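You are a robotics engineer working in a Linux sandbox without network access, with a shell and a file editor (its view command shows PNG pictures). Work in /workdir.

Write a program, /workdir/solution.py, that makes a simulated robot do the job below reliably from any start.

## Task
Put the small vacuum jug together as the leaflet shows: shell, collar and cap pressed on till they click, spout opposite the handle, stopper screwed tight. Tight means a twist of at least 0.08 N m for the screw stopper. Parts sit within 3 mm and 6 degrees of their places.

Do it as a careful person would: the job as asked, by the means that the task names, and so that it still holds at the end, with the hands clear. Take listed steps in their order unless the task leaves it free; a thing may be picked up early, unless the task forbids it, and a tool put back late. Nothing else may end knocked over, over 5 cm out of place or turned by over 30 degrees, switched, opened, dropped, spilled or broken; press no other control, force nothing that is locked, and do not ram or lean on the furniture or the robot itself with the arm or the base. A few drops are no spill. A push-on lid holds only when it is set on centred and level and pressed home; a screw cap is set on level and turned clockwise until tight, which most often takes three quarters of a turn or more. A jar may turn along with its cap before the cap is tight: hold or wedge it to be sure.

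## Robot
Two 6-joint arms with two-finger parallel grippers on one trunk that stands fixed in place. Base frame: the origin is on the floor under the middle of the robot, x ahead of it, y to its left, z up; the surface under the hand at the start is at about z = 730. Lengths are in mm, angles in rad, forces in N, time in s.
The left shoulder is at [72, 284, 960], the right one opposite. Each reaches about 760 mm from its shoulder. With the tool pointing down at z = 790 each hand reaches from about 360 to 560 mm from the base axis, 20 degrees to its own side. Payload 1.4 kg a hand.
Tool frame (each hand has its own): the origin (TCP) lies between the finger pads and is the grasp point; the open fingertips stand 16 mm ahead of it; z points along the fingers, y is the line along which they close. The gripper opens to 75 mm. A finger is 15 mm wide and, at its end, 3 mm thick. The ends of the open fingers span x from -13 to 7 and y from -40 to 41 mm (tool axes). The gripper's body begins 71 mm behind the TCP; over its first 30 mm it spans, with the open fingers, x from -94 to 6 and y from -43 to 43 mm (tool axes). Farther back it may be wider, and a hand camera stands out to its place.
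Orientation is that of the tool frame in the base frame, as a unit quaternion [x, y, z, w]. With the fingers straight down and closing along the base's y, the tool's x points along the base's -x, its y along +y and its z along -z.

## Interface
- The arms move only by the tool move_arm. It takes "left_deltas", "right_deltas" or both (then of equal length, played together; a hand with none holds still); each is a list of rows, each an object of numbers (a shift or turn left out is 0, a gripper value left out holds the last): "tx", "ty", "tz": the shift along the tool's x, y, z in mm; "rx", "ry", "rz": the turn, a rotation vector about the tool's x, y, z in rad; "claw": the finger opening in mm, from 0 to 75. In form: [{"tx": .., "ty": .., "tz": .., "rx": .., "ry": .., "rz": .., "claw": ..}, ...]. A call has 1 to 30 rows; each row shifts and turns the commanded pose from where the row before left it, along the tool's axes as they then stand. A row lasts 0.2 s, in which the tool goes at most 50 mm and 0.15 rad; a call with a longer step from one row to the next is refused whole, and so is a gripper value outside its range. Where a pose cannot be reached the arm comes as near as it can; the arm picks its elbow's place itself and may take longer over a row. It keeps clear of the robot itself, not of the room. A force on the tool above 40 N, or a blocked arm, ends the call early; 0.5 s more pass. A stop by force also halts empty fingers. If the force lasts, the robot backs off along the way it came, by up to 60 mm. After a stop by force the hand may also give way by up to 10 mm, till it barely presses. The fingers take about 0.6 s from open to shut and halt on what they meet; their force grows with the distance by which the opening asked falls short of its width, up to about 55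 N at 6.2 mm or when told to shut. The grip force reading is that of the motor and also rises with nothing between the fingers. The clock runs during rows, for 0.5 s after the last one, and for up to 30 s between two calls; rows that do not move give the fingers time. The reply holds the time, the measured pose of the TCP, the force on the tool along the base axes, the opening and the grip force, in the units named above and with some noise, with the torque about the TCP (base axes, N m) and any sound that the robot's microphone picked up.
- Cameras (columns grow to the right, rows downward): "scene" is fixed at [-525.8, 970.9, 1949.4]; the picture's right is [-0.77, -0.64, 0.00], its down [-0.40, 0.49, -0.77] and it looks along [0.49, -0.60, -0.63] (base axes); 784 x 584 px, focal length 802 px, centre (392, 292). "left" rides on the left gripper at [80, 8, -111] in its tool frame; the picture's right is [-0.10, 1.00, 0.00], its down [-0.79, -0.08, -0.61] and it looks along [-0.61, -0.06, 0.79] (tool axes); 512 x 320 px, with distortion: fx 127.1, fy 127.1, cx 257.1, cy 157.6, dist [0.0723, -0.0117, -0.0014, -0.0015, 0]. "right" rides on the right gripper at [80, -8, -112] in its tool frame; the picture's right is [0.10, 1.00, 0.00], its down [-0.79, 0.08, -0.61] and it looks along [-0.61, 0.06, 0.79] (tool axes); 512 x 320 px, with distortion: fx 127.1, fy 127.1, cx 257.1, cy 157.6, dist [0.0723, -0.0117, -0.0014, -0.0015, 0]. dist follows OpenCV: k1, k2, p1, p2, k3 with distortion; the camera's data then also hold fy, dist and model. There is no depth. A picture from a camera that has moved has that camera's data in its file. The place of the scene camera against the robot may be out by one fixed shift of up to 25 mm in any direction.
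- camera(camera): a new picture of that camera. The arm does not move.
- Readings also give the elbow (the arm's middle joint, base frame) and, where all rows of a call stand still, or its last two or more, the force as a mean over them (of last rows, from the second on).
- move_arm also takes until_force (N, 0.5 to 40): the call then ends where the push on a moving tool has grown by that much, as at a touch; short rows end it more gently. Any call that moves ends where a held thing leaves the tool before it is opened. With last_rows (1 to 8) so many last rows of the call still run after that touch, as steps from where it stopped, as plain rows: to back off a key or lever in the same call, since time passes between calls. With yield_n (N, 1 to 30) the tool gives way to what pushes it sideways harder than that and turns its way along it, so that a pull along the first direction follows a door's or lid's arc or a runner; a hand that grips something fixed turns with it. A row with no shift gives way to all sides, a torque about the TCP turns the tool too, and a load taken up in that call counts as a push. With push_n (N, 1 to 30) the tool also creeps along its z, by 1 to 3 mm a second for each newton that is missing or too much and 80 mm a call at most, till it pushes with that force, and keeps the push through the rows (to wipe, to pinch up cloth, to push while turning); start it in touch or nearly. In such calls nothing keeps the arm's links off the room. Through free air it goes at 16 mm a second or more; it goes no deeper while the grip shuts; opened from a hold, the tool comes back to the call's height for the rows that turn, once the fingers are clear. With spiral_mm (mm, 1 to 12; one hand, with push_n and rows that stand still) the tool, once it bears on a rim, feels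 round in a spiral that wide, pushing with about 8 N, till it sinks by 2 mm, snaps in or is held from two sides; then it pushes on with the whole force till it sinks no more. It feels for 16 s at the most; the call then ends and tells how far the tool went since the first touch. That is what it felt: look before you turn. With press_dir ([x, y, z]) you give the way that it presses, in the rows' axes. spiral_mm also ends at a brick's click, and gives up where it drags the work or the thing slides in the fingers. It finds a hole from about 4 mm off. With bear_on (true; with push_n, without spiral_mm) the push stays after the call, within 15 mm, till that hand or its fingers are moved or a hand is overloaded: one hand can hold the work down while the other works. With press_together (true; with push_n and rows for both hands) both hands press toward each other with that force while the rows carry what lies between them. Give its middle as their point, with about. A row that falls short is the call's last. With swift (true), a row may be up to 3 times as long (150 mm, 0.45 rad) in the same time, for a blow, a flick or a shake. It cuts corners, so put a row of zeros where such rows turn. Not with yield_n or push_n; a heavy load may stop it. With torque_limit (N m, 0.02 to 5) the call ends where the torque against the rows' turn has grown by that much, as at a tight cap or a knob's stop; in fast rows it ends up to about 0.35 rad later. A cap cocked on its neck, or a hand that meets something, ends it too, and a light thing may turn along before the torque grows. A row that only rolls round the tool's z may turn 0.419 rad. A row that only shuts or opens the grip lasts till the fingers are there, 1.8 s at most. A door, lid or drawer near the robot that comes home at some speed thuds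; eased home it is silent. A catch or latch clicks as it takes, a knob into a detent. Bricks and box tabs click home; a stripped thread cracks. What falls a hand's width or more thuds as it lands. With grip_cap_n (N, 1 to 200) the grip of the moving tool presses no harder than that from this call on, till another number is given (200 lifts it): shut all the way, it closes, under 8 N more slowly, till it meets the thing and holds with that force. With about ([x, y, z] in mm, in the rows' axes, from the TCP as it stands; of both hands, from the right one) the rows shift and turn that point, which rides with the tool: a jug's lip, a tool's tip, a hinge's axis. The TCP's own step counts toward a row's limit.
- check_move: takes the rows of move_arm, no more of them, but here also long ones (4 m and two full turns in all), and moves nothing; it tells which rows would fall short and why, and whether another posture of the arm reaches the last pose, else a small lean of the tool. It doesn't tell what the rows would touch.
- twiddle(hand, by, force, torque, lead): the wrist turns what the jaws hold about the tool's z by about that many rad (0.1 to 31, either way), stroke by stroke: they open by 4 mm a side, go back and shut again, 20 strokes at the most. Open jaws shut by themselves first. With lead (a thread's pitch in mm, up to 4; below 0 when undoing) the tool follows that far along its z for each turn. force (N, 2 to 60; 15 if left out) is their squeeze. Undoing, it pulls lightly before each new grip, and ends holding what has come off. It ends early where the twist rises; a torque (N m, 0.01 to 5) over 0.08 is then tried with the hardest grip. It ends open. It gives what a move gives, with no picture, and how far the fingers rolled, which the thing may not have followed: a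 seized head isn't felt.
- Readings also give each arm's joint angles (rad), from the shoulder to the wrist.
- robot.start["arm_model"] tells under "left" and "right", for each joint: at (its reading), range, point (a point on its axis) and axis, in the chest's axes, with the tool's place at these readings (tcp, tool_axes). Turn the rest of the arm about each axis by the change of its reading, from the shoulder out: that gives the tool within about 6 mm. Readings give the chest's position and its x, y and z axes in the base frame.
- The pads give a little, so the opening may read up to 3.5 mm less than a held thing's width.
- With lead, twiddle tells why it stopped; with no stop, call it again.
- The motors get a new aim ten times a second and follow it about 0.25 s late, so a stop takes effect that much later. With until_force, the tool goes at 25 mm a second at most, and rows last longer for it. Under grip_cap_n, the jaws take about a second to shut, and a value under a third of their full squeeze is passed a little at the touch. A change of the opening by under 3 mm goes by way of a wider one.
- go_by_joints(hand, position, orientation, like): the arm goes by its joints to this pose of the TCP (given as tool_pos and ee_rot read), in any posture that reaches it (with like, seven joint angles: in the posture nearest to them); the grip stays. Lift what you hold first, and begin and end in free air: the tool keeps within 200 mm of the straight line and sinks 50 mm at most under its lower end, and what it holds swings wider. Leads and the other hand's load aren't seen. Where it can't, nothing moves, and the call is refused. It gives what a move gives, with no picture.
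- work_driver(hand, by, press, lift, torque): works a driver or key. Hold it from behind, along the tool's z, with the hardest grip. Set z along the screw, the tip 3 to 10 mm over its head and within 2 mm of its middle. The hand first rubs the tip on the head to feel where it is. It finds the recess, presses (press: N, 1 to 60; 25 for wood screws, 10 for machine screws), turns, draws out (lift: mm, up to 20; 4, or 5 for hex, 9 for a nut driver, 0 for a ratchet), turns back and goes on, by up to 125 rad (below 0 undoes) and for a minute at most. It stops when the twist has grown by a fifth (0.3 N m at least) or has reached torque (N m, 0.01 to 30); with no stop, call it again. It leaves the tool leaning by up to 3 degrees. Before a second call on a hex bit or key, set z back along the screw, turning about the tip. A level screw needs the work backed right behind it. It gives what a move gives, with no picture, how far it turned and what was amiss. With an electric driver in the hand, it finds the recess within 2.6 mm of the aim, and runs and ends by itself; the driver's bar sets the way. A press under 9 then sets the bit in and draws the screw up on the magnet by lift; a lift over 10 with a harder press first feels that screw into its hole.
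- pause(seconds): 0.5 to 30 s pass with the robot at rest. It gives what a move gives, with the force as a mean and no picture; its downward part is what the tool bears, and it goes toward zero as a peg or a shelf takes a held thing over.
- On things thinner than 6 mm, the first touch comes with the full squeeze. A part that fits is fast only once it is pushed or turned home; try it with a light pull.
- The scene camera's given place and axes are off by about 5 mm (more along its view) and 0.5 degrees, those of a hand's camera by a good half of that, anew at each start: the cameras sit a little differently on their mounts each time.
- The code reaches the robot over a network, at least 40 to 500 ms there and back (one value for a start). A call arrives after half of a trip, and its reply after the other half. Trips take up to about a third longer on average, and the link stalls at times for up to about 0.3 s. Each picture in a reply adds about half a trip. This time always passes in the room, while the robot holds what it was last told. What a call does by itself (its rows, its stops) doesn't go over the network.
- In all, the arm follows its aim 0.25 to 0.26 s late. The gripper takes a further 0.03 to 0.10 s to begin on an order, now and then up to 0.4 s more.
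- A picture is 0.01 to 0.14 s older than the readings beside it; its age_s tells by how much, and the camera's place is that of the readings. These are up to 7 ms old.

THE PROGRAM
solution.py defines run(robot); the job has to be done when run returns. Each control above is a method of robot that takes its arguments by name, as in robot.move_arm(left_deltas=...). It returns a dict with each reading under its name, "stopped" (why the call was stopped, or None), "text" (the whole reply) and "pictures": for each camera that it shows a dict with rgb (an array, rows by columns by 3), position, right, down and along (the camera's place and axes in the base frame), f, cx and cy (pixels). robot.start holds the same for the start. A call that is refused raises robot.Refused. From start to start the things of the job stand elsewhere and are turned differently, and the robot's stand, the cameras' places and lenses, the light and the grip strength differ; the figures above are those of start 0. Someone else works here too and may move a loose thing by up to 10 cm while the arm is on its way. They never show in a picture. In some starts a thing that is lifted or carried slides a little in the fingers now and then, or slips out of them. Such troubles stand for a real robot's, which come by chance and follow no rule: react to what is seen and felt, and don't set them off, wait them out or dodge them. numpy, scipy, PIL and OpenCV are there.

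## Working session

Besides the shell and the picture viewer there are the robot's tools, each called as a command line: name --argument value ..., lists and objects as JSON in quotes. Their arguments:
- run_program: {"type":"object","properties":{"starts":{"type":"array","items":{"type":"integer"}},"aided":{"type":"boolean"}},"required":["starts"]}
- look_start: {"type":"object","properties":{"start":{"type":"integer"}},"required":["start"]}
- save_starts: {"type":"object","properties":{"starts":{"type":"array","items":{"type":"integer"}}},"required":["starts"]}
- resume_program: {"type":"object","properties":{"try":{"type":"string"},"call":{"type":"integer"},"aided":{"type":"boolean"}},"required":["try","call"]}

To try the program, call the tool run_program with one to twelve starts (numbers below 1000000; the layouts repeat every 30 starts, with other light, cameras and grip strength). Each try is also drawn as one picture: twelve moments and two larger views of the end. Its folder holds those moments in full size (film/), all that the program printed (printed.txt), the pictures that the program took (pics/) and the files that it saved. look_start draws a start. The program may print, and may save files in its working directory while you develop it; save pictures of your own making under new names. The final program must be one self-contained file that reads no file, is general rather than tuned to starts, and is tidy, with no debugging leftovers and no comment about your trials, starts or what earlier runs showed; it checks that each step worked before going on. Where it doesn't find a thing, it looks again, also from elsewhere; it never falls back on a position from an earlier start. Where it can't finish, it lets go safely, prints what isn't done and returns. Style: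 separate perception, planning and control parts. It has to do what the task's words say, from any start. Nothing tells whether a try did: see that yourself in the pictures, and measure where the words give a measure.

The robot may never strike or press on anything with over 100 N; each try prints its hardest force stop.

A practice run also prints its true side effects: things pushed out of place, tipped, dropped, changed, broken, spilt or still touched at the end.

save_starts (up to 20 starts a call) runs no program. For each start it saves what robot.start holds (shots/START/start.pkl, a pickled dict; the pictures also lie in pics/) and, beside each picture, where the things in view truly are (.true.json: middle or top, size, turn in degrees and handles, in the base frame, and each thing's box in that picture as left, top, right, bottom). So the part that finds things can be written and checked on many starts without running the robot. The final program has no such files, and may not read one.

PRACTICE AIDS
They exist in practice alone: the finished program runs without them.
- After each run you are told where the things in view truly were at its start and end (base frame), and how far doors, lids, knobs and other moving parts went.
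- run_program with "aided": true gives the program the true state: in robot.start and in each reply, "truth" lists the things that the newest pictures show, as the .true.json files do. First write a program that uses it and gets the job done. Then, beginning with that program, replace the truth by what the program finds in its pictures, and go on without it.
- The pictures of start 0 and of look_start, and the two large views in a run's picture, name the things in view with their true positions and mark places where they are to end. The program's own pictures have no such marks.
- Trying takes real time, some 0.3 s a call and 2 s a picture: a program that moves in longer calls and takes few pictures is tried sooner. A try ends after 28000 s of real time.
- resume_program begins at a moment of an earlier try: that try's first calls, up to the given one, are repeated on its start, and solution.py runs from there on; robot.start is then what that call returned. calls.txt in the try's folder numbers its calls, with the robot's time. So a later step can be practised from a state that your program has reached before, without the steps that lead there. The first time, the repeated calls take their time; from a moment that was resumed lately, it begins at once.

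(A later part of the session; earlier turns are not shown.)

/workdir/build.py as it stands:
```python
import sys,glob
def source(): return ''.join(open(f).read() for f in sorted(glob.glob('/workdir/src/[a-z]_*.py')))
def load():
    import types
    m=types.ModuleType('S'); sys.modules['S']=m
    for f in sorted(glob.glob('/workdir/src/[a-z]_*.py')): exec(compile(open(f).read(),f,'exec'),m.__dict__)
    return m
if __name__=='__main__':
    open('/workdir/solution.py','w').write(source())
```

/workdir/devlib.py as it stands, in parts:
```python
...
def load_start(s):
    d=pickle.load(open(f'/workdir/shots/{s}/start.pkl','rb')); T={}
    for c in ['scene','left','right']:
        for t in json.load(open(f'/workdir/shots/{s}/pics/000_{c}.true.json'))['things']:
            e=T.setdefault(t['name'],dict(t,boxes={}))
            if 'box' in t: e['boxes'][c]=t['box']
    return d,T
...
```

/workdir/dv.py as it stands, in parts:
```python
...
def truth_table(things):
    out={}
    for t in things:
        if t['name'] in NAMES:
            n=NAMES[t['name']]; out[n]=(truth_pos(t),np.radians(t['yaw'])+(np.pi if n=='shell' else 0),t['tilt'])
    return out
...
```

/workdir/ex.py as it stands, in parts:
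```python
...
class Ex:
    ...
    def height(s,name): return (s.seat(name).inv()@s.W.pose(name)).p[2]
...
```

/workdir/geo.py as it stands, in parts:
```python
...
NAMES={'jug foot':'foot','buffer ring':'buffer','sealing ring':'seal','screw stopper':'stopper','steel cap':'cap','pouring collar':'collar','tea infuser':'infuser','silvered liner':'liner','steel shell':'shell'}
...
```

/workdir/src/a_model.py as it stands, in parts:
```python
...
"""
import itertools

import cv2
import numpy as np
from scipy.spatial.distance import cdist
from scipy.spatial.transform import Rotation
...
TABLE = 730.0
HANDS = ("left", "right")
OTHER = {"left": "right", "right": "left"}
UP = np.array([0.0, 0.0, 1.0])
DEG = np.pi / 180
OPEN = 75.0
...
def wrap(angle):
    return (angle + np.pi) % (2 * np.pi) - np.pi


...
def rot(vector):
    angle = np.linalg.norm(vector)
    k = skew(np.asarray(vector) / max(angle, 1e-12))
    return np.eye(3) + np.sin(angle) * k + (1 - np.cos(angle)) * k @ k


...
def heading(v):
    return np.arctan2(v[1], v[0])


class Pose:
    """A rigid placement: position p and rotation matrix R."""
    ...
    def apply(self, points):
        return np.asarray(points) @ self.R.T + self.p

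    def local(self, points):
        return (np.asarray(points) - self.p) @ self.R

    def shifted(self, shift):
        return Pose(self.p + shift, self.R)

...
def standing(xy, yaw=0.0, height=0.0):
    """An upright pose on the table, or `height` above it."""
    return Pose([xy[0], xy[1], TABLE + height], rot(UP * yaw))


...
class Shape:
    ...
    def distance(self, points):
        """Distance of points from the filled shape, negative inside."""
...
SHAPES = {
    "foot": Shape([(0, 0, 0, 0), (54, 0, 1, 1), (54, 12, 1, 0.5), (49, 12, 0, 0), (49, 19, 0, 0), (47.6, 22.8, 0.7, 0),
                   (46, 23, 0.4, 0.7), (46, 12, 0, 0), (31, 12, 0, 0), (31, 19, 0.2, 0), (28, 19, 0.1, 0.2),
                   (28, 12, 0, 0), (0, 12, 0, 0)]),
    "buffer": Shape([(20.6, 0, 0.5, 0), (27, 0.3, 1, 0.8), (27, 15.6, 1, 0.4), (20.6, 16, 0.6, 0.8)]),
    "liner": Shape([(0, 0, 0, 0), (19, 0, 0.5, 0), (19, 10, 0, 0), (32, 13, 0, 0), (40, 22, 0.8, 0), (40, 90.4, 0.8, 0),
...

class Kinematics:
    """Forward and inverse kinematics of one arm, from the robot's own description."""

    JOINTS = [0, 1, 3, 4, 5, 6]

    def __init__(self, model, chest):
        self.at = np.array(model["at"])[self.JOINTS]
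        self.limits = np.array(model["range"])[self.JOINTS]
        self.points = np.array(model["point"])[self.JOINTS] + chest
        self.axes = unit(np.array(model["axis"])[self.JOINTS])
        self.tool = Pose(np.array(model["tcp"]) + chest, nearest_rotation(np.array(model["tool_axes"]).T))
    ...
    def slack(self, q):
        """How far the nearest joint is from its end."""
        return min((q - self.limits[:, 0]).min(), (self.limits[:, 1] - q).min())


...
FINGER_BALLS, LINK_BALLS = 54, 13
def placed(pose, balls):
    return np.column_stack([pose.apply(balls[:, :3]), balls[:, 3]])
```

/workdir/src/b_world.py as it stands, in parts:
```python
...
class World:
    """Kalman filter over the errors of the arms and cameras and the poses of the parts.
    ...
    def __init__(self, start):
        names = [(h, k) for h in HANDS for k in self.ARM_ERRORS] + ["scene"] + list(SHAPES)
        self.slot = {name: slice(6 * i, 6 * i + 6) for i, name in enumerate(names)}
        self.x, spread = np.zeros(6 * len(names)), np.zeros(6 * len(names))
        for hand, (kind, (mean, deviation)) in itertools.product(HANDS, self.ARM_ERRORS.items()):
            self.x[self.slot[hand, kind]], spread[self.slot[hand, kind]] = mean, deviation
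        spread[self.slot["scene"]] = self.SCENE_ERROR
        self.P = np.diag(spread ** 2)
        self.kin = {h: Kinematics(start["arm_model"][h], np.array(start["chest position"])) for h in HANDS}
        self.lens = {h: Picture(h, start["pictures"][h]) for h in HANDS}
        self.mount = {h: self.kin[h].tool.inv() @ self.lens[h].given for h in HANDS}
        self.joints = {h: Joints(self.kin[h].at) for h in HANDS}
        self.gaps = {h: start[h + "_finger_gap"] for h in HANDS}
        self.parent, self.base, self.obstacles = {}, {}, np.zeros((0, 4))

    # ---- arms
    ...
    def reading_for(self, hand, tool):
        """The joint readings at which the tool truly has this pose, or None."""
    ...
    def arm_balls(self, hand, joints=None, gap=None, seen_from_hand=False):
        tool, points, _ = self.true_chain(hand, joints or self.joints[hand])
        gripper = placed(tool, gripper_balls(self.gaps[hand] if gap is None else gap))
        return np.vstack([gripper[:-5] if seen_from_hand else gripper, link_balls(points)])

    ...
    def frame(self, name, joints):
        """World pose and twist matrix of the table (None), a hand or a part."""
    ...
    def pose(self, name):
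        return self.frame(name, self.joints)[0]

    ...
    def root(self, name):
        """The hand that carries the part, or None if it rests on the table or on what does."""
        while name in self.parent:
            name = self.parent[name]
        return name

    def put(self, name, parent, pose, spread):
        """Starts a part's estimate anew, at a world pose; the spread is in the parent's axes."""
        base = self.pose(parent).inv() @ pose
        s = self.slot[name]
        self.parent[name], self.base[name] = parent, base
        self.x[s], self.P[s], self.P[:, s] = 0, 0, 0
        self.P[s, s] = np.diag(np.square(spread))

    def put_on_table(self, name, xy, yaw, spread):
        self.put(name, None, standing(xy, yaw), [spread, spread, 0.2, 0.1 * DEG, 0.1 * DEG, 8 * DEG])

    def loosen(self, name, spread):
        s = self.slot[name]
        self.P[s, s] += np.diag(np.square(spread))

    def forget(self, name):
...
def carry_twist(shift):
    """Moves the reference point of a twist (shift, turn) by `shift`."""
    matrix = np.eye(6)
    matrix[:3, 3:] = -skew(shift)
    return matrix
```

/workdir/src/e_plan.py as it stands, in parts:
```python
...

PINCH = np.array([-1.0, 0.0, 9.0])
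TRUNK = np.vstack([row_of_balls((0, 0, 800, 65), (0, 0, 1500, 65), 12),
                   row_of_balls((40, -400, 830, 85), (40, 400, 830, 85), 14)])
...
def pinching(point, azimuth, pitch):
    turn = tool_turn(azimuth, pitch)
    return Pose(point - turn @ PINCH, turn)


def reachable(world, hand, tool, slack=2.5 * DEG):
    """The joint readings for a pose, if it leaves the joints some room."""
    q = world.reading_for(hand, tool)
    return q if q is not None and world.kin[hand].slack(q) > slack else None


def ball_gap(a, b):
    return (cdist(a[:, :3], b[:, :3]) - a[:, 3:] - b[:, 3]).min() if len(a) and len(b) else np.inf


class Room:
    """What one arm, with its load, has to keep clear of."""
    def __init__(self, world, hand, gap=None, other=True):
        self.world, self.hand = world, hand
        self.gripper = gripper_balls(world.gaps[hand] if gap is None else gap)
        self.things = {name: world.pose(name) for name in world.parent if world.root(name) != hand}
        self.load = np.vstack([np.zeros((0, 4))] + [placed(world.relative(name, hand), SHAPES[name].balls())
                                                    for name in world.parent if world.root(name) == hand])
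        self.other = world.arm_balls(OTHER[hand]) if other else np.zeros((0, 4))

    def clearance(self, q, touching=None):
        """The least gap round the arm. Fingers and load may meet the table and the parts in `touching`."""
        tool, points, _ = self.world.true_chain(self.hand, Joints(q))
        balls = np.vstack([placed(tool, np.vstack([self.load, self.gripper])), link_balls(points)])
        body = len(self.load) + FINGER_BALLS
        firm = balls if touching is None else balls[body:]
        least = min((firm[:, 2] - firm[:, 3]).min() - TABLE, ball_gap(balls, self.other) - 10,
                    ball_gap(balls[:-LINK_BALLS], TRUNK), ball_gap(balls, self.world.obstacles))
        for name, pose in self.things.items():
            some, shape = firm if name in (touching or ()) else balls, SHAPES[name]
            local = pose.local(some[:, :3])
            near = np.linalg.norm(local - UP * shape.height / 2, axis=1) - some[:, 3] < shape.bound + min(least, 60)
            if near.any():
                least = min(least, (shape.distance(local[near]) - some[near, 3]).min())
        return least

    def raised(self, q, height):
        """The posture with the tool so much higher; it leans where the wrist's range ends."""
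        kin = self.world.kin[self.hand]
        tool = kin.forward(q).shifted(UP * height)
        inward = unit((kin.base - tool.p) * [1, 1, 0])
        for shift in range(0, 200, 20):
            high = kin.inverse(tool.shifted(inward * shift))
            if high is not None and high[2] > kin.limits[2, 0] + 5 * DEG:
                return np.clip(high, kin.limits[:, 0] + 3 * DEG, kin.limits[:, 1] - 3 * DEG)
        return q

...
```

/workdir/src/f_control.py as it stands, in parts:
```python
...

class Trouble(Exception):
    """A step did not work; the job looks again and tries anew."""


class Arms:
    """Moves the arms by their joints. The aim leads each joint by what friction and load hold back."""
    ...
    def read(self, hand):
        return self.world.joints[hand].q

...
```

run_program --starts '[3,9,21]' --aided true

```text
start 3: the program ran to its end; ended at 303 s after 95 calls; force stops 0; side effects: none; picture: runs/021_start3/film.png
truly, at the start (base frame, mm): jug foot middle [440.0, 105.0, 741.0], turned 59.0 degrees; buffer ring middle [304.0, 213.0, 738.0], turned -79.0 degrees; silvered liner middle [513.0, 251.0, 805.0], turned -35.0 degrees; sealing ring middle [421.0, -81.0, 735.0], turned 125.0 degrees; tea infuser middle [550.0, -41.0, 770.0], turned 144.0 degrees; steel shell middle [303.0, 406.0, 804.0], turned 157.0 degrees; pouring collar middle [291.0, 5.0, 750.0], turned -178.0 degrees; screw stopper middle [406.0, -210.0, 743.0], turned 5.0 degrees; steel cap middle [539.0, -351.0, 737.0], turned -178.0 degrees
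truly, at the end (base frame, mm): jug foot middle [440.0, 105.0, 741.0], turned 59.0 degrees; buffer ring middle [304.0, 213.0, 738.0], turned -79.0 degrees; silvered liner middle [513.0, 251.0, 805.0], turned -35.0 degrees; sealing ring middle [421.0, -81.0, 735.0], turned 125.0 degrees; tea infuser middle [550.0, -41.0, 770.0], turned 144.0 degrees; steel shell middle [303.0, 406.0, 804.0], turned 157.0 degrees; pouring collar middle [291.0, 5.0, 750.0], turned -178.0 degrees; screw stopper middle [406.0, -210.0, 743.0], turned 5.0 degrees; steel cap middle [539.0, -351.0, 737.0], turned -178.0 degrees; leaflet middle [718.0, 99.0, 863.0], turned -91.0 degrees

start 9: the program ran to its end; ended at 281 s after 95 calls; force stops 0; side effects: none; picture: runs/021_start9/film.png
truly, at the start (base frame, mm): jug foot middle [396.0, 89.0, 741.0], turned 170.0 degrees; buffer ring middle [473.0, 232.0, 738.0], turned -157.0 degrees; silvered liner middle [553.0, 338.0, 805.0], turned -29.0 degrees; sealing ring middle [469.0, -278.0, 735.0], turned -172.0 degrees; tea infuser middle [351.0, -282.0, 770.0], turned -1.0 degrees; steel shell middle [286.0, 386.0, 804.0], turned 33.0 degrees; pouring collar middle [529.0, -137.0, 750.0], turned 131.0 degrees; screw stopper middle [427.0, -88.0, 743.0], turned -68.0 degrees; steel cap middle [389.0, -367.0, 737.0], turned 113.0 degrees
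truly, at the end (base frame, mm): jug foot middle [396.0, 89.0, 741.0], turned 170.0 degrees; buffer ring middle [473.0, 232.0, 738.0], turned -157.0 degrees; silvered liner middle [553.0, 338.0, 805.0], turned -29.0 degrees; sealing ring middle [469.0, -278.0, 735.0], turned -172.0 degrees; tea infuser middle [351.0, -282.0, 770.0], turned -1.0 degrees; steel shell middle [286.0, 386.0, 804.0], turned 33.0 degrees; pouring collar middle [529.0, -137.0, 750.0], turned 131.0 degrees; screw stopper middle [427.0, -88.0, 743.0], turned -68.0 degrees; steel cap middle [389.0, -367.0, 737.0], turned 113.0 degrees; leaflet middle [745.0, 22.0, 863.0], turned -89.0 degrees

start 21: the program ran to its end; ended at 279 s after 95 calls; force stops 0; side effects: none; picture: runs/021_start21/film.png
truly, at the start (base frame, mm): jug foot middle [353.0, 71.0, 741.0], turned 51.0 degrees; buffer ring middle [357.0, 328.0, 738.0], turned -50.0 degrees; silvered liner middle [370.0, 210.0, 805.0], turned 83.0 degrees; sealing ring middle [219.0, 338.0, 735.0], turned 154.0 degrees; tea infuser middle [484.0, 219.0, 770.0], turned -125.0 degrees; steel shell middle [481.0, 558.0, 804.0], turned -135.0 degrees; pouring collar middle [502.0, 39.0, 750.0], turned -20.0 degrees; screw stopper middle [331.0, -61.0, 743.0], turned 6.0 degrees; steel cap middle [396.0, -274.0, 737.0], turned 175.0 degrees; leaflet middle [678.0, 119.0, 863.0], turned -86.0 degrees
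truly, at the end (base frame, mm): jug foot middle [353.0, 71.0, 741.0], turned 51.0 degrees; buffer ring middle [357.0, 328.0, 738.0], turned -50.0 degrees; silvered liner middle [370.0, 210.0, 805.0], turned 83.0 degrees; sealing ring middle [219.0, 338.0, 735.0], turned 154.0 degrees; tea infuser middle [484.0, 219.0, 770.0], turned -125.0 degrees; steel shell middle [481.0, 558.0, 804.0], turned -135.0 degrees; pouring collar middle [502.0, 39.0, 750.0], turned -20.0 degrees; screw stopper middle [331.0, -61.0, 743.0], turned 6.0 degrees; steel cap middle [396.0, -274.0, 737.0], turned 175.0 degrees; leaflet middle [678.0, 119.0, 863.0], turned -86.0 degrees
```

```bash
cd /workdir; for d in runs/021*; do echo $d; cut -c1-210 $d/out.txt; tail -3 $d/printed.txt; done
```

```text
runs/021_start21
[5] q0 [34.39 29.86 75.39 53.77 90.    0.02] fr [0.4  1.33 0.96 0.7  0.7  0.6 ]
[23] j2 mean [-0.03  0.18  0.22] sd [0.19 0.29 0.53] [-0.03  1.03 -0.05  0.06 -0.01  0.04] [0.06 0.15 0.11 0.09 0.08 0.06]
[41] j2dither mean [0.01 0.06 0.45] sd [0.19 0.31 0.56] [-0.01  1.11 -0.1   0.11  0.01  0.01] [0.06 0.26 0.12 0.11 0.09 0.07]
[59] sway2 mean [-1.42  0.08  1.29] sd [0.5  0.38 1.1 ]
[77] sway3 mean [-1.53  0.16  1.34] sd [0.39 0.39 1.04]
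[95] plain mean [-1.67  0.79  0.34] sd [0.62 0.24 1.57]
[95] settle [0.16 0.04 0.12] [0.61 0.33 0.98] load [-0.27 -0.33 -0.1   0.1  -0.67  0.01]
runs/021_start3
[5] q0 [34.37 31.82 74.95 42.12 90.02 -0.03] fr [0.4  1.39 0.98 0.73 0.7  0.6 ]
[23] j2 mean [-0.14 -0.15 -0.57] sd [0.14 0.54 0.71] [ 0.01  0.77  0.12 -0.1  -0.02  0.01] [0.06 0.23 0.16 0.16 0.09 0.08]
[41] j2dither mean [-0.04 -0.03 -0.41] sd [0.42 0.57 1.14] [-0.    1.05  0.09 -0.09 -0.02  0.01] [0.07 0.23 0.23 0.17 0.07 0.05]
[59] sway2 mean [-0.46 -0.22  1.63] sd [0.92 0.35 1.79]
[77] sway3 mean [-0.91 -0.21  1.94] sd [0.86 0.57 1.85]
[95] plain mean [-0.71  0.55  0.05] sd [0.74 0.69 1.13]
[95] settle [0.16 0.09 0.19] [0.91 0.51 1.27] load [ 0.09  0.45 -1.49  1.49  0.12  0.01]
runs/021_start9
[5] q0 [34.39 28.38 72.17 68.64 90.    0.01] fr [0.4  1.28 0.92 0.66 0.7  0.6 ]
[23] j2 mean [-0.12 -0.15 -0.52] sd [0.19 0.44 0.55] [ 0.    0.99  0.12 -0.09 -0.05 -0.04] [0.08 0.23 0.13 0.1  0.09 0.07]
[41] j2dither mean [-0.15 -0.08 -0.45] sd [0.19 0.42 0.31] [-0.01  1.25  0.1  -0.07 -0.05 -0.02] [0.06 0.17 0.07 0.06 0.09 0.09]
[59] sway2 mean [-0.06 -0.05 -0.43] sd [0.55 0.18 1.5 ]
[77] sway3 mean [ 0.   -0.23  0.86] sd [0.51 0.35 1.34]
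[95] plain mean [-0.36  0.52 -0.49] sd [0.51 0.61 0.79]
[95] settle [0.03 0.03 0.12] [0.58 0.29 1.41] load [-0.   -0.2  -0.08  0.06  0.08  0.46]
```

```bash
cd /workdir
cat > t11.py <<'E'
from dv import *
from S import *
from scipy.spatial import ConvexHull
for s in range(30):
    d,T=load_start(s); P=np.array([p[:2] for p,y,t in truth_table(T.values()).values()])
    others=[n for n in T if n not in NAMES and n!='leaflet']
    if 'leaflet' not in T: print(s,len(P),'no leaflet',others); continue
    l=T['leaflet']; a=np.radians(l['yaw']); R=rot(UP*a)[:2,:2]; g=np.array([(x,y) for x in np.linspace(-.5,.5,21) for y in np.linspace(-.5,.5,9)])*l['size'][:2]@R.T+l['centre'][:2]
    H=ConvexHull(np.vstack([P,[[60,450],[60,-450]]])).equations
    print(s,len(P),l['centre'][:2],l['yaw'],'hull gap %.0f'%(g@H[:,:2].T+H[:,2]).max(1).min(),'nearest part %.0f'%cdist(g,P).min(),'minpair %.0f'%(cdist(P,P)+np.eye(len(P))*999).min(),others)
E
python t11.py
```

```text
0 9 [677.0, 46.0] -86.0 hull gap 135 nearest part 168 minpair 92 []
1 9 [729.0, -54.0] -91.0 hull gap 83 nearest part 121 minpair 105 []
2 9 no leaflet []
3 9 no leaflet []
4 9 no leaflet []
5 9 no leaflet []
6 9 no leaflet []
7 9 no leaflet []
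8 9 no leaflet []
9 9 no leaflet []
10 9 [754.0, 10.0] -83.0 hull gap 44 nearest part 97 minpair 116 []
11 9 no leaflet []
12 9 [681.0, 128.0] -85.0 hull gap 73 nearest part 75 minpair 111 []
13 9 no leaflet []
14 9 no leaflet []
15 9 no leaflet []
16 9 [718.0, 38.0] -91.0 hull gap 64 nearest part 72 minpair 83 []
17 9 [728.0, 12.0] -88.0 hull gap 67 nearest part 69 minpair 84 []
18 9 no leaflet []
19 9 [744.0, 155.0] -83.0 hull gap 15 nearest part 72 minpair 111 []
20 9 [771.0, 191.0] -91.0 hull gap 107 nearest part 107 minpair 105 []
21 9 [678.0, 119.0] -86.0 hull gap 89 nearest part 90 minpair 114 []
22 9 no leaflet []
23 9 no leaflet []
24 9 [729.0, 123.0] -92.0 hull gap 72 nearest part 72 minpair 96 []
25 9 [712.0, 19.0] -89.0 hull gap 133 nearest part 134 minpair 103 []
26 9 no leaflet []
27 9 no leaflet []
28 9 no leaflet []
29 9 no leaflet []
```

```bash
cd /workdir; python - <<'E'
s=open('src/a_model.py').read()
s=s.replace("import itertools\n","import itertools\nfrom typing import NamedTuple\n")
s=s.replace("from scipy.spatial.distance","from scipy.spatial import ConvexHull\nfrom scipy.spatial.distance")
s=s.replace('''

class Kinematics:''','''

class Part(NamedTuple):
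    """How a part is held and where it belongs."""

    width: float        # between the fingers
    tip: float          # height of the fingertips above its bottom
    weight: float       # N
    on: str = None      # the part that bears it
    seat: float = 0     # height of its bottom above that part's bottom
    gates: tuple = ()   # narrow places on the way down: (its own height, other part, that part's height)
    clicks: bool = False


PARTS = {
    "foot": Part(62, 14, 0.6),
    "buffer": Part(54, 9.5, 0.15, "foot", 12, ((0, "foot", 19),)),
    "liner": Part(42, 126, 1.5, "buffer", 4, ((0, "buffer", 16),)),
    "shell": Part(52, 138.5, 2.0, "foot", 12, ((130, "liner", 150), (0, "foot", 23)), True),
    "seal": Part(51, 2.5, 0.1, "liner", 144, ((0, "liner", 150),)),
    "collar": Part(59, 22, 0.3, "shell", 134, ((0, "seal", 10), (0, "shell", 148)), True),
    "infuser": Part(32, 69, 0.2, "collar", -25, ((0, "collar", 29),)),
    "stopper": Part(54, 13, 0.3, "collar", 33, ((0, "infuser", 80), (0, "collar", 41))),
    "cap": Part(60, 2.5, 0.2, "stopper", 15, ((0, "stopper", 27),), True),
}


class Kinematics:''')
open('src/a_model.py','w').write(s)

s=open('src/b_world.py').read()
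s=s.replace("        self.parent, self.base, self.obstacles = {}, {}, np.zeros((0, 4))\n","        self.parent, self.base, self.known = {}, {}, np.zeros((0, 2))\n")
s=s.replace('''        self.put(name, None, standing(xy, yaw), [spread, spread, 0.2, 0.1 * DEG, 0.1 * DEG, 8 * DEG])
''','''        self.put(name, None, standing(xy, yaw), [spread, spread, 0.2, 0.1 * DEG, 0.1 * DEG, 8 * DEG])
        self.known = np.vstack([self.known, xy[:2]])
''')
s=s.replace('''    def loosen(self, name, spread):
        s = self.slot[name]
        self.P[s, s] += np.diag(np.square(spread))
''','''    def loosen(self, name, spread, about=None):
        """Allows for a shift of the part, and for a turn about a point in its parent's frame."""
        s = self.slot[name]
        C = np.eye(6) if about is None else carry_twist(self.base[name].p - about)
        self.P[s, s] += C @ np.diag(np.square(spread)) @ C.T
''')
s=s.replace('''    def put(self, name''','''    def jug(self):
        """The foot and the parts that have been set on it."""
        return [name for name in self.parent if name == "foot" or self.parent[name] in PARTS]

    def put(self, name''')
open('src/b_world.py','w').write(s)

s=open('src/e_plan.py').read()
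s=s.replace('''        self.other = world.arm_balls(OTHER[hand]) if other else np.zeros((0, 4))
''','''        self.other = world.arm_balls(OTHER[hand]) if other else np.zeros((0, 4))
        self.field = ConvexHull(np.vstack([world.known, [(-200, 700), (-200, -700), (250, 600), (250, -600)]])).equations
''')
s=s.replace('''        """The least gap round the arm. Fingers and load may meet the table and the parts in `touching`."""''',
'''        """The least gap round the arm. Fingers and load may meet the table and the parts in `touching`.

        Other things may stand beyond the field of the parts, so the hand leaves it only high up.
        """''')
s=s.replace('''ball_gap(balls[:-LINK_BALLS], TRUNK), ball_gap(balls, self.world.obstacles))
''','''ball_gap(balls[:-LINK_BALLS], TRUNK), self.inside(balls[balls[:, 2] - balls[:, 3] < TABLE + 300]))
''')
s=s.replace('''    def raised(self''','''    def inside(self, balls):
        beyond = (balls[:, :2] @ self.field[:, :2].T + self.field[:, 2]).max(1)
        return np.min(75 + 0.45 * (balls[:, 2] - TABLE) - beyond - balls[:, 3], initial=np.inf)

    def raised(self''')
s+='''

PITCHES = np.array([0, 10, 20, 27, 34, 40, 45, 50, 55]) * DEG
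TURNS = np.arange(24) * 15 * DEG
RELAY_COST, MOVE_JUG_COST = 4.0, 8.0


class Move(NamedTuple):
    """One way to take a part from where it stands to a goal."""

    hand: str
    azimuth: float
    pitch: float
    goal: Pose


def grasp(name, pose, azimuth, pitch):
    """The tool's pose for holding an upright part; the fingers' lowest corners are at its `tip` height."""
    return pinching(pose.apply(UP * (PARTS[name].tip + 8 * np.sin(pitch) + 7 * np.cos(pitch))), azimuth, pitch)


def opening(name):
    return min(OPEN, PARTS[name].width + 26)


def posture_cost(world, hand, q, pitch, exact):
    """Stretched arms and steep grips are less exact, which counts most on the jug."""
    if q is None:
        return np.inf
    stretch, cramp = max(0, 85 - q[2] / DEG) / 20, max(0, 12 - world.kin[hand].slack(q) / DEG) / 6
    if exact:
        return (pitch / (30 * DEG)) ** 2 + stretch ** 2 + 0.15 * stretch ** 4 + cramp ** 2
    return 0.3 * ((pitch / (30 * DEG)) ** 2 + stretch ** 2 + cramp ** 2)


def rough_costs(world, point, exact):
    """Costs by hand and pitch of pinching at a point with the arm pointing straight at it."""
    return np.array([[posture_cost(world, hand, reachable(world, hand, pinching(
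        point, heading(point - world.kin[hand].base), pitch)), pitch, exact) for pitch in PITCHES] for hand in HANDS])


def grip_costs(world, name, pose, exact=False, lift=25):
    """Costs by hand, pitch and azimuth (from the pose's yaw) of holding a part there and lifting it."""
    costs = np.full((len(HANDS), len(PITCHES), len(TURNS)), np.inf)
    touching = [name] + (world.jug() if exact else [])
    for h, hand in enumerate(HANDS):
        room = Room(world, hand, opening(name), other=False)
        room.load = room.load[:0]
        if name in room.things:
            room.things[name] = pose
        for k, azimuth in enumerate(pose.yaw + TURNS):
            aside = abs(wrap(azimuth - heading(pose.p - world.kin[hand].base)))
            for p, pitch in enumerate(PITCHES if aside < 105 * DEG else ()):
                tool = grasp(name, pose, azimuth, pitch)
                q = reachable(world, hand, tool)
                if q is not None and reachable(world, hand, tool.shifted(UP * lift)) is not None:
                    gap = room.clearance(q, touching)
                    if gap > 3:
                        costs[h, p, k] = (posture_cost(world, hand, q, pitch, exact)
                                          + (aside / (60 * DEG)) ** 2 + (max(0, 22 - gap) / 9) ** 2)
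    return costs


def joined(name, pick, place):
    """Costs of whole moves, by the part's turn against the place's yaw, hand, pitch and azimuth."""
    if name == "collar":
        pick = pick + np.where(np.abs(np.sin(TURNS)) < 0.6, 2 * np.sin(TURNS) ** 2, np.inf)
    return np.array([pick + np.roll(place, -turn, 2) for turn in range(len(TURNS))])


def by_turn(costs):
    return costs.reshape(len(TURNS), -1).min(1)


def cheapest(costs, here, place):
    turn, h, p, k = np.unravel_index(costs.argmin(), costs.shape)
    return Move(HANDS[h], here.yaw + TURNS[k], PITCHES[p], place @ Pose(R=rot(UP * TURNS[turn])))


def seat_of(world, name):
    """Where a part belongs, upright and turned like the part that bears it or, the collar, against it."""
    below = world.pose(PARTS[name].on)
    return Pose(below.apply(UP * PARTS[name].seat), rot(UP * (below.yaw + np.pi * (name == "collar"))))


def headroom(world, name):
    """How far above its seat a part is clear of the jug."""
    return max(world.pose(n).p[2] + SHAPES[n].height for n in world.jug()) - seat_of(world, name).p[2]


def standing_gap(world, name, pose):
    """The gap from a part at a pose to the loose parts round it."""
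    balls = placed(pose, SHAPES[name].balls())
    others = [n for n in world.parent if n != name and world.root(n) is None and (n not in world.jug() or pose.p[2] < TABLE + 5)]
    return min([(SHAPES[n].distance(world.pose(n).local(balls[:, :3])) - balls[:, 3]).min() for n in others], default=np.inf)


def free_spots(world, name):
    """Places between the parts, so surely on the table, with room for this part; and how crowded each is."""
    hull = ConvexHull(world.known, qhull_options="QJ").equations
    low, high = world.known.min(0), world.known.max(0)
    spots = np.mgrid[low[0]:high[0]:25, low[1]:high[1]:25].reshape(2, -1).T
    spots = spots[(spots @ hull[:, :2].T + hull[:, 2]).max(1) < 5]
    gaps = np.full(len(spots), np.inf)
    for other in world.parent:
        if other != name and world.root(other) is None:
            balls = placed(world.pose(other), SHAPES[other].balls())
            gaps = np.minimum(gaps, (cdist(spots, balls[:, :2]) - balls[:, 3]).min(1) - SHAPES[name].radius)
    return [(spot, (max(0, 60 - gap) / 20) ** 2) for spot, gap in zip(spots, gaps) if gap > 18]


def plan_site(world):
    """The move of the foot to a better place for the jug, or None if it stands well enough."""
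    picks = [rough_costs(world, world.pose(n).p + UP * (PARTS[n].tip + 10), False) for n in PARTS if n != "foot"]

    def cost(xy):
        place = rough_costs(world, np.append(xy, TABLE + 205), True)
        farthest = max(np.linalg.norm(xy - world.kin[hand].base[:2]) for hand in HANDS)
        return (sum(min((pick + place).min(), min(pick.min(), 20) + place.min() + RELAY_COST) for pick in picks)
                + (max(0, farthest - 620) / 30) ** 2)

    here = world.pose("foot")
    stay, pick = cost(here.p[:2]), grip_costs(world, "foot", here)
    spots = sorted(((cost(spot) + 2 * crowding, spot) for spot, crowding in free_spots(world, "foot")), key=lambda s: s[0])
    for total, spot in spots[:25]:
        if total + MOVE_JUG_COST > stay:
            break
        costs = joined("foot", pick, grip_costs(world, "foot", standing(spot)))
        if np.isfinite(costs.min()):
            return cheapest(costs, here, standing(spot))
    return None


def turn_costs(world, name, seat):
    """What each yaw of a part on its seat costs: the shell's handle settles where the spout must point."""
    if name == "collar":
        return np.where(TURNS == 0, 0, np.inf)
    if name != "shell":
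        return np.zeros(len(TURNS))
    pick = grip_costs(world, "collar", world.pose("collar"))
    place = grip_costs(world, "collar", seat.shifted(UP * PARTS["collar"].seat), True)
    collar = np.minimum(by_turn(joined("collar", pick, place)), min(pick.min(), 20) + place.min() + RELAY_COST)
    gaps = np.array([standing_gap(world, name, seat @ Pose(R=rot(UP * turn))) for turn in TURNS])
    return np.roll(collar, len(TURNS) // 2) + (np.maximum(0, 40 - gaps) / 10) ** 2


def plan_move(world, name):
    """The next move of a part: to its seat, or to a place on the table from which that is easier.

    Gives the move and whether it ends on the seat.
    """
    here, seat = world.pose(name), seat_of(world, name)
    pick, place = grip_costs(world, name, here), grip_costs(world, name, seat, True, headroom(world, name) + 14)
    turned = turn_costs(world, name, seat)
    direct = joined(name, pick, place) + turned[:, None, None, None]
    best = direct.min(), cheapest(direct, here, seat), True
    if best[0] > pick.min() + place.min() + turned.min() + RELAY_COST:
        spots = []
        for spot, crowding in free_spots(world, name):
            put = rough_costs(world, np.append(spot, TABLE + PARTS[name].tip + 10), False)
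            spots.append(((pick.min(2) + put).min() + (put + place.min(2)).min() + crowding, spot))
        for _, spot in sorted(spots, key=lambda s: s[0])[:6]:
            put = grip_costs(world, name, standing(spot))
            onward = [(by_turn(joined(name, np.roll(put, -turn, 2), place)) + turned).min()
                      + (np.inf if standing_gap(world, name, standing(spot, TURNS[turn])) < 15 else 0)
                      for turn in range(len(TURNS))]
            costs = joined(name, pick, put) + np.array(onward)[:, None, None, None] + RELAY_COST / 2
            best = min(best, (costs.min(), cheapest(costs, here, standing(spot)), False), key=lambda b: b[0])
    if not np.isfinite(best[0]):
        raise Trouble("no arm can bring the %s to its place" % name)
    return best[1:]
'''
s=s.replace('''PINCH = np.array''','''class Trouble(Exception):
    """A step did not work; the job looks again and tries anew."""


PINCH = np.array''',1)
open('src/e_plan.py','w').write(s)
s=open('src/f_control.py').read()
s=s.replace('''class Trouble(Exception):
    """A step did not work; the job looks again and tries anew."""


''','')
open('src/f_control.py','w').write(s)
E
cat > t12.py <<'E'
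from dv import *
from S import *
import sys,time
for s in map(int,sys.argv[1:]):
    d,T=load_start(s); W=World(d); t0=time.time()
    for n,(p,y,t) in truth_table(T.values()).items(): W.put_on_table(n,p[:2],y,1)
    m=plan_site(W); out=['%2d foot %s'%(s,W.pose('foot').p[:2].round())]
    f=lambda m:'%s%d'%(m.hand[0],round(m.pitch/DEG))
    if m: out.append('-%s->%s'%(f(m),m.goal.p[:2].round())); W.put_on_table('foot',m.goal.p[:2],m.goal.yaw,1)
    for n in list(PARTS)[1:]:
        for k in range(3):
            try: m,fin=plan_move(W,n)
            except Trouble as e: out.append('FAIL '+n); W.put(n,PARTS[n].on,seat_of(W,n),np.ones(6)); break
            if fin:
                q=W.reading_for(m.hand,grasp(n,m.goal,m.azimuth+m.goal.yaw-W.pose(n).yaw,m.pitch))
                out.append('%s:%s/%d'%(n[:3],f(m),q[2]/DEG)); W.put(n,PARTS[n].on,m.goal,np.ones(6)); break
            out.append('RELAY(%s)'%f(m)); W.put_on_table(n,m.goal.p[:2],m.goal.yaw,1)
    print(*out,'%ds'%(time.time()-t0),flush=True)
E
(python t12.py $(seq 0 2 29) > v/p0.txt 2>&1 &  python t12.py $(seq 1 2 29) > v/p1.txt 2>&1; wait); sort -n v/p0.txt v/p1.txt
```

```text
 0 foot [389. -37.] buf:r10/90 lin:r20/93 she:l27/87 sea:r10/74 col:r10/73 inf:r20/85 sto:r20/85 cap:r20/84 3s
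 1 foot [325.  44.] buf:l10/107 lin:l20/108 she:l20/107 sea:l10/92 col:r20/84 inf:r20/81 sto:r20/80 cap:r20/79 3s
 2 foot [317.  11.] buf:l10/102 lin:l10/90 she:l20/100 sea:r10/81 col:l27/102 inf:r27/100 sto:r20/90 cap:r10/74 3s
 3 foot [440. 105.] buf:l10/88 lin:l20/91 she:l27/98 sea:l20/88 col:l20/86 inf:l34/103 sto:l40/111 cap:r40/71 3s
 4 foot [365.  57.] buf:l45/142 lin:l20/102 she:l20/101 sea:l27/108 col:l34/115 inf:r27/80 sto:r27/80 cap:l10/79 2s
 5 foot [398. 201.] buf:l27/132 lin:l27/121 she:l20/111 sea:l34/125 RELAY(r27) col:l10/96 inf:l45/133 sto:l40/127 RELAY(r10) cap:l10/91 6s
 6 foot [609. -18.] -r40->[392.  39.] buf:l27/114 lin:l10/77 she:l20/92 sea:l10/74 col:l10/73 inf:r27/78 FAIL stopper cap:r27/77 3s
 7 foot [362. -22.] buf:l10/83 lin:l20/87 she:l27/91 sea:r10/78 col:r10/77 inf:r20/88 sto:r10/72 cap:r20/87 3s
 8 foot [535.  34.] -l27->[479. -47.] buf:r20/81 lin:l34/73 she:l40/82 sea:r27/78 col:l40/75 inf:r27/73 sto:r27/72 cap:r27/72 2s
 9 foot [396.  89.] buf:l0/83 lin:l20/100 she:l20/99 sea:r34/81 RELAY(r27) col:l0/72 inf:r34/77 sto:l20/92 cap:r34/75 4s
10 foot [495. 120.] buf:l20/88 lin:l20/76 she:l27/87 sea:l20/72 RELAY(r34) col:l27/69 inf:r50/70 sto:l27/79 RELAY(r20) cap:l27/78 6s
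11 foot [485. 249.] buf:l10/88 lin:l10/75 she:l27/93 sea:l20/88 col:l20/86 inf:l34/103 sto:l34/103 cap:l20/82 2s
12 foot [247. 241.] buf:l10/152 lin:l10/136 she:l20/141 sea:l0/125 col:l20/137 inf:r45/74 sto:l20/134 cap:l0/119 2s
13 foot [449. 148.] -l0->[313.   4.] buf:l0/86 lin:l27/112 she:l20/100 sea:r27/107 col:r10/82 inf:l10/80 sto:r10/78 cap:r10/77 4s
14 foot [477.   4.] buf:l20/72 lin:r45/100 she:l34/84 sea:r34/80 RELAY(r0) col:r34/71 inf:r34/76 sto:r34/75 cap:r45/93 4s
15 foot [450.  54.] -l10->[347.  20.] buf:l0/82 lin:r10/74 she:l20/96 sea:r27/98 col:r20/81 inf:r20/82 sto:r20/82 cap:r20/81 3s
16 foot [357.  55.] buf:l0/88 lin:l20/104 she:l20/101 sea:l10/87 col:r20/74 inf:l10/82 sto:l10/81 cap:r27/81 3s
17 foot [378.  50.] buf:l10/96 lin:l20/98 she:l20/96 sea:r20/72 col:r27/82 inf:r27/79 sto:l20/90 cap:r27/78 3s
18 foot [521. 191.] buf:l20/87 lin:l34/97 she:l27/85 RELAY(r40) sea:l27/84 col:l27/81 RELAY(r10) inf:l27/79 RELAY(r27) sto:l27/78 cap:l34/89 8s
19 foot [442. 251.] buf:l20/115 lin:l10/90 she:l34/113 sea:l27/110 col:l20/95 RELAY(r40) inf:l10/82 sto:l10/81 RELAY(r0) cap:l10/81 8s
20 foot [364. 128.] buf:l20/125 lin:l0/89 she:l20/112 sea:l27/118 col:l34/125 inf:l34/121 sto:l10/93 cap:r34/71 3s
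21 foot [353.  71.] buf:l0/92 lin:l0/81 she:l27/108 sea:l0/77 col:l20/97 inf:l10/86 sto:l10/86 cap:r27/78 3s
22 foot [ 656. -193.] -r45->[441. 212.] RELAY(r45) buf:l20/114 lin:l27/111 she:l20/101 sea:l10/85 RELAY(r27) col:l10/84 RELAY(r20) inf:l10/80 sto:l34/112 RELAY(r10) cap:l10/78 12s
23 foot [350. -53.] buf:l10/77 lin:r27/114 she:l34/101 sea:r10/88 RELAY(r50) col:r0/82 inf:r10/83 sto:r10/83 cap:r10/82 4s
24 foot [331. 263.] buf:l10/133 lin:l20/130 she:l20/129 sea:l0/107 col:l40/145 inf:l0/102 sto:l10/112 cap:l27/127 2s
25 foot [397.  23.] buf:l20/100 lin:l10/72 she:l27/97 sea:l20/85 col:l27/95 inf:r27/81 sto:l20/79 cap:r27/80 3s
26 foot [509. 288.] -l20->[362. 235.] buf:l10/124 lin:l10/112 she:l20/119 sea:l0/98 col:l20/117 inf:r55/76 sto:l34/129 cap:l10/102 2s
27 foot [325.  32.] buf:l0/91 lin:l0/79 she:l20/103 sea:r10/73 col:l20/100 inf:r20/84 sto:l10/84 cap:r20/83 4s
28 foot [338. -17.] buf:l10/90 lin:l20/93 she:l20/92 sea:r10/83 col:r10/82 inf:r20/92 sto:r10/77 cap:r27/101 3s
29 foot [682.  13.] -r50->[432.  36.] buf:l27/103 lin:l27/93 she:l27/89 sea:r27/73 RELAY(r10) col:r27/72 inf:r34/81 sto:r34/81 cap:r34/80 5s
```

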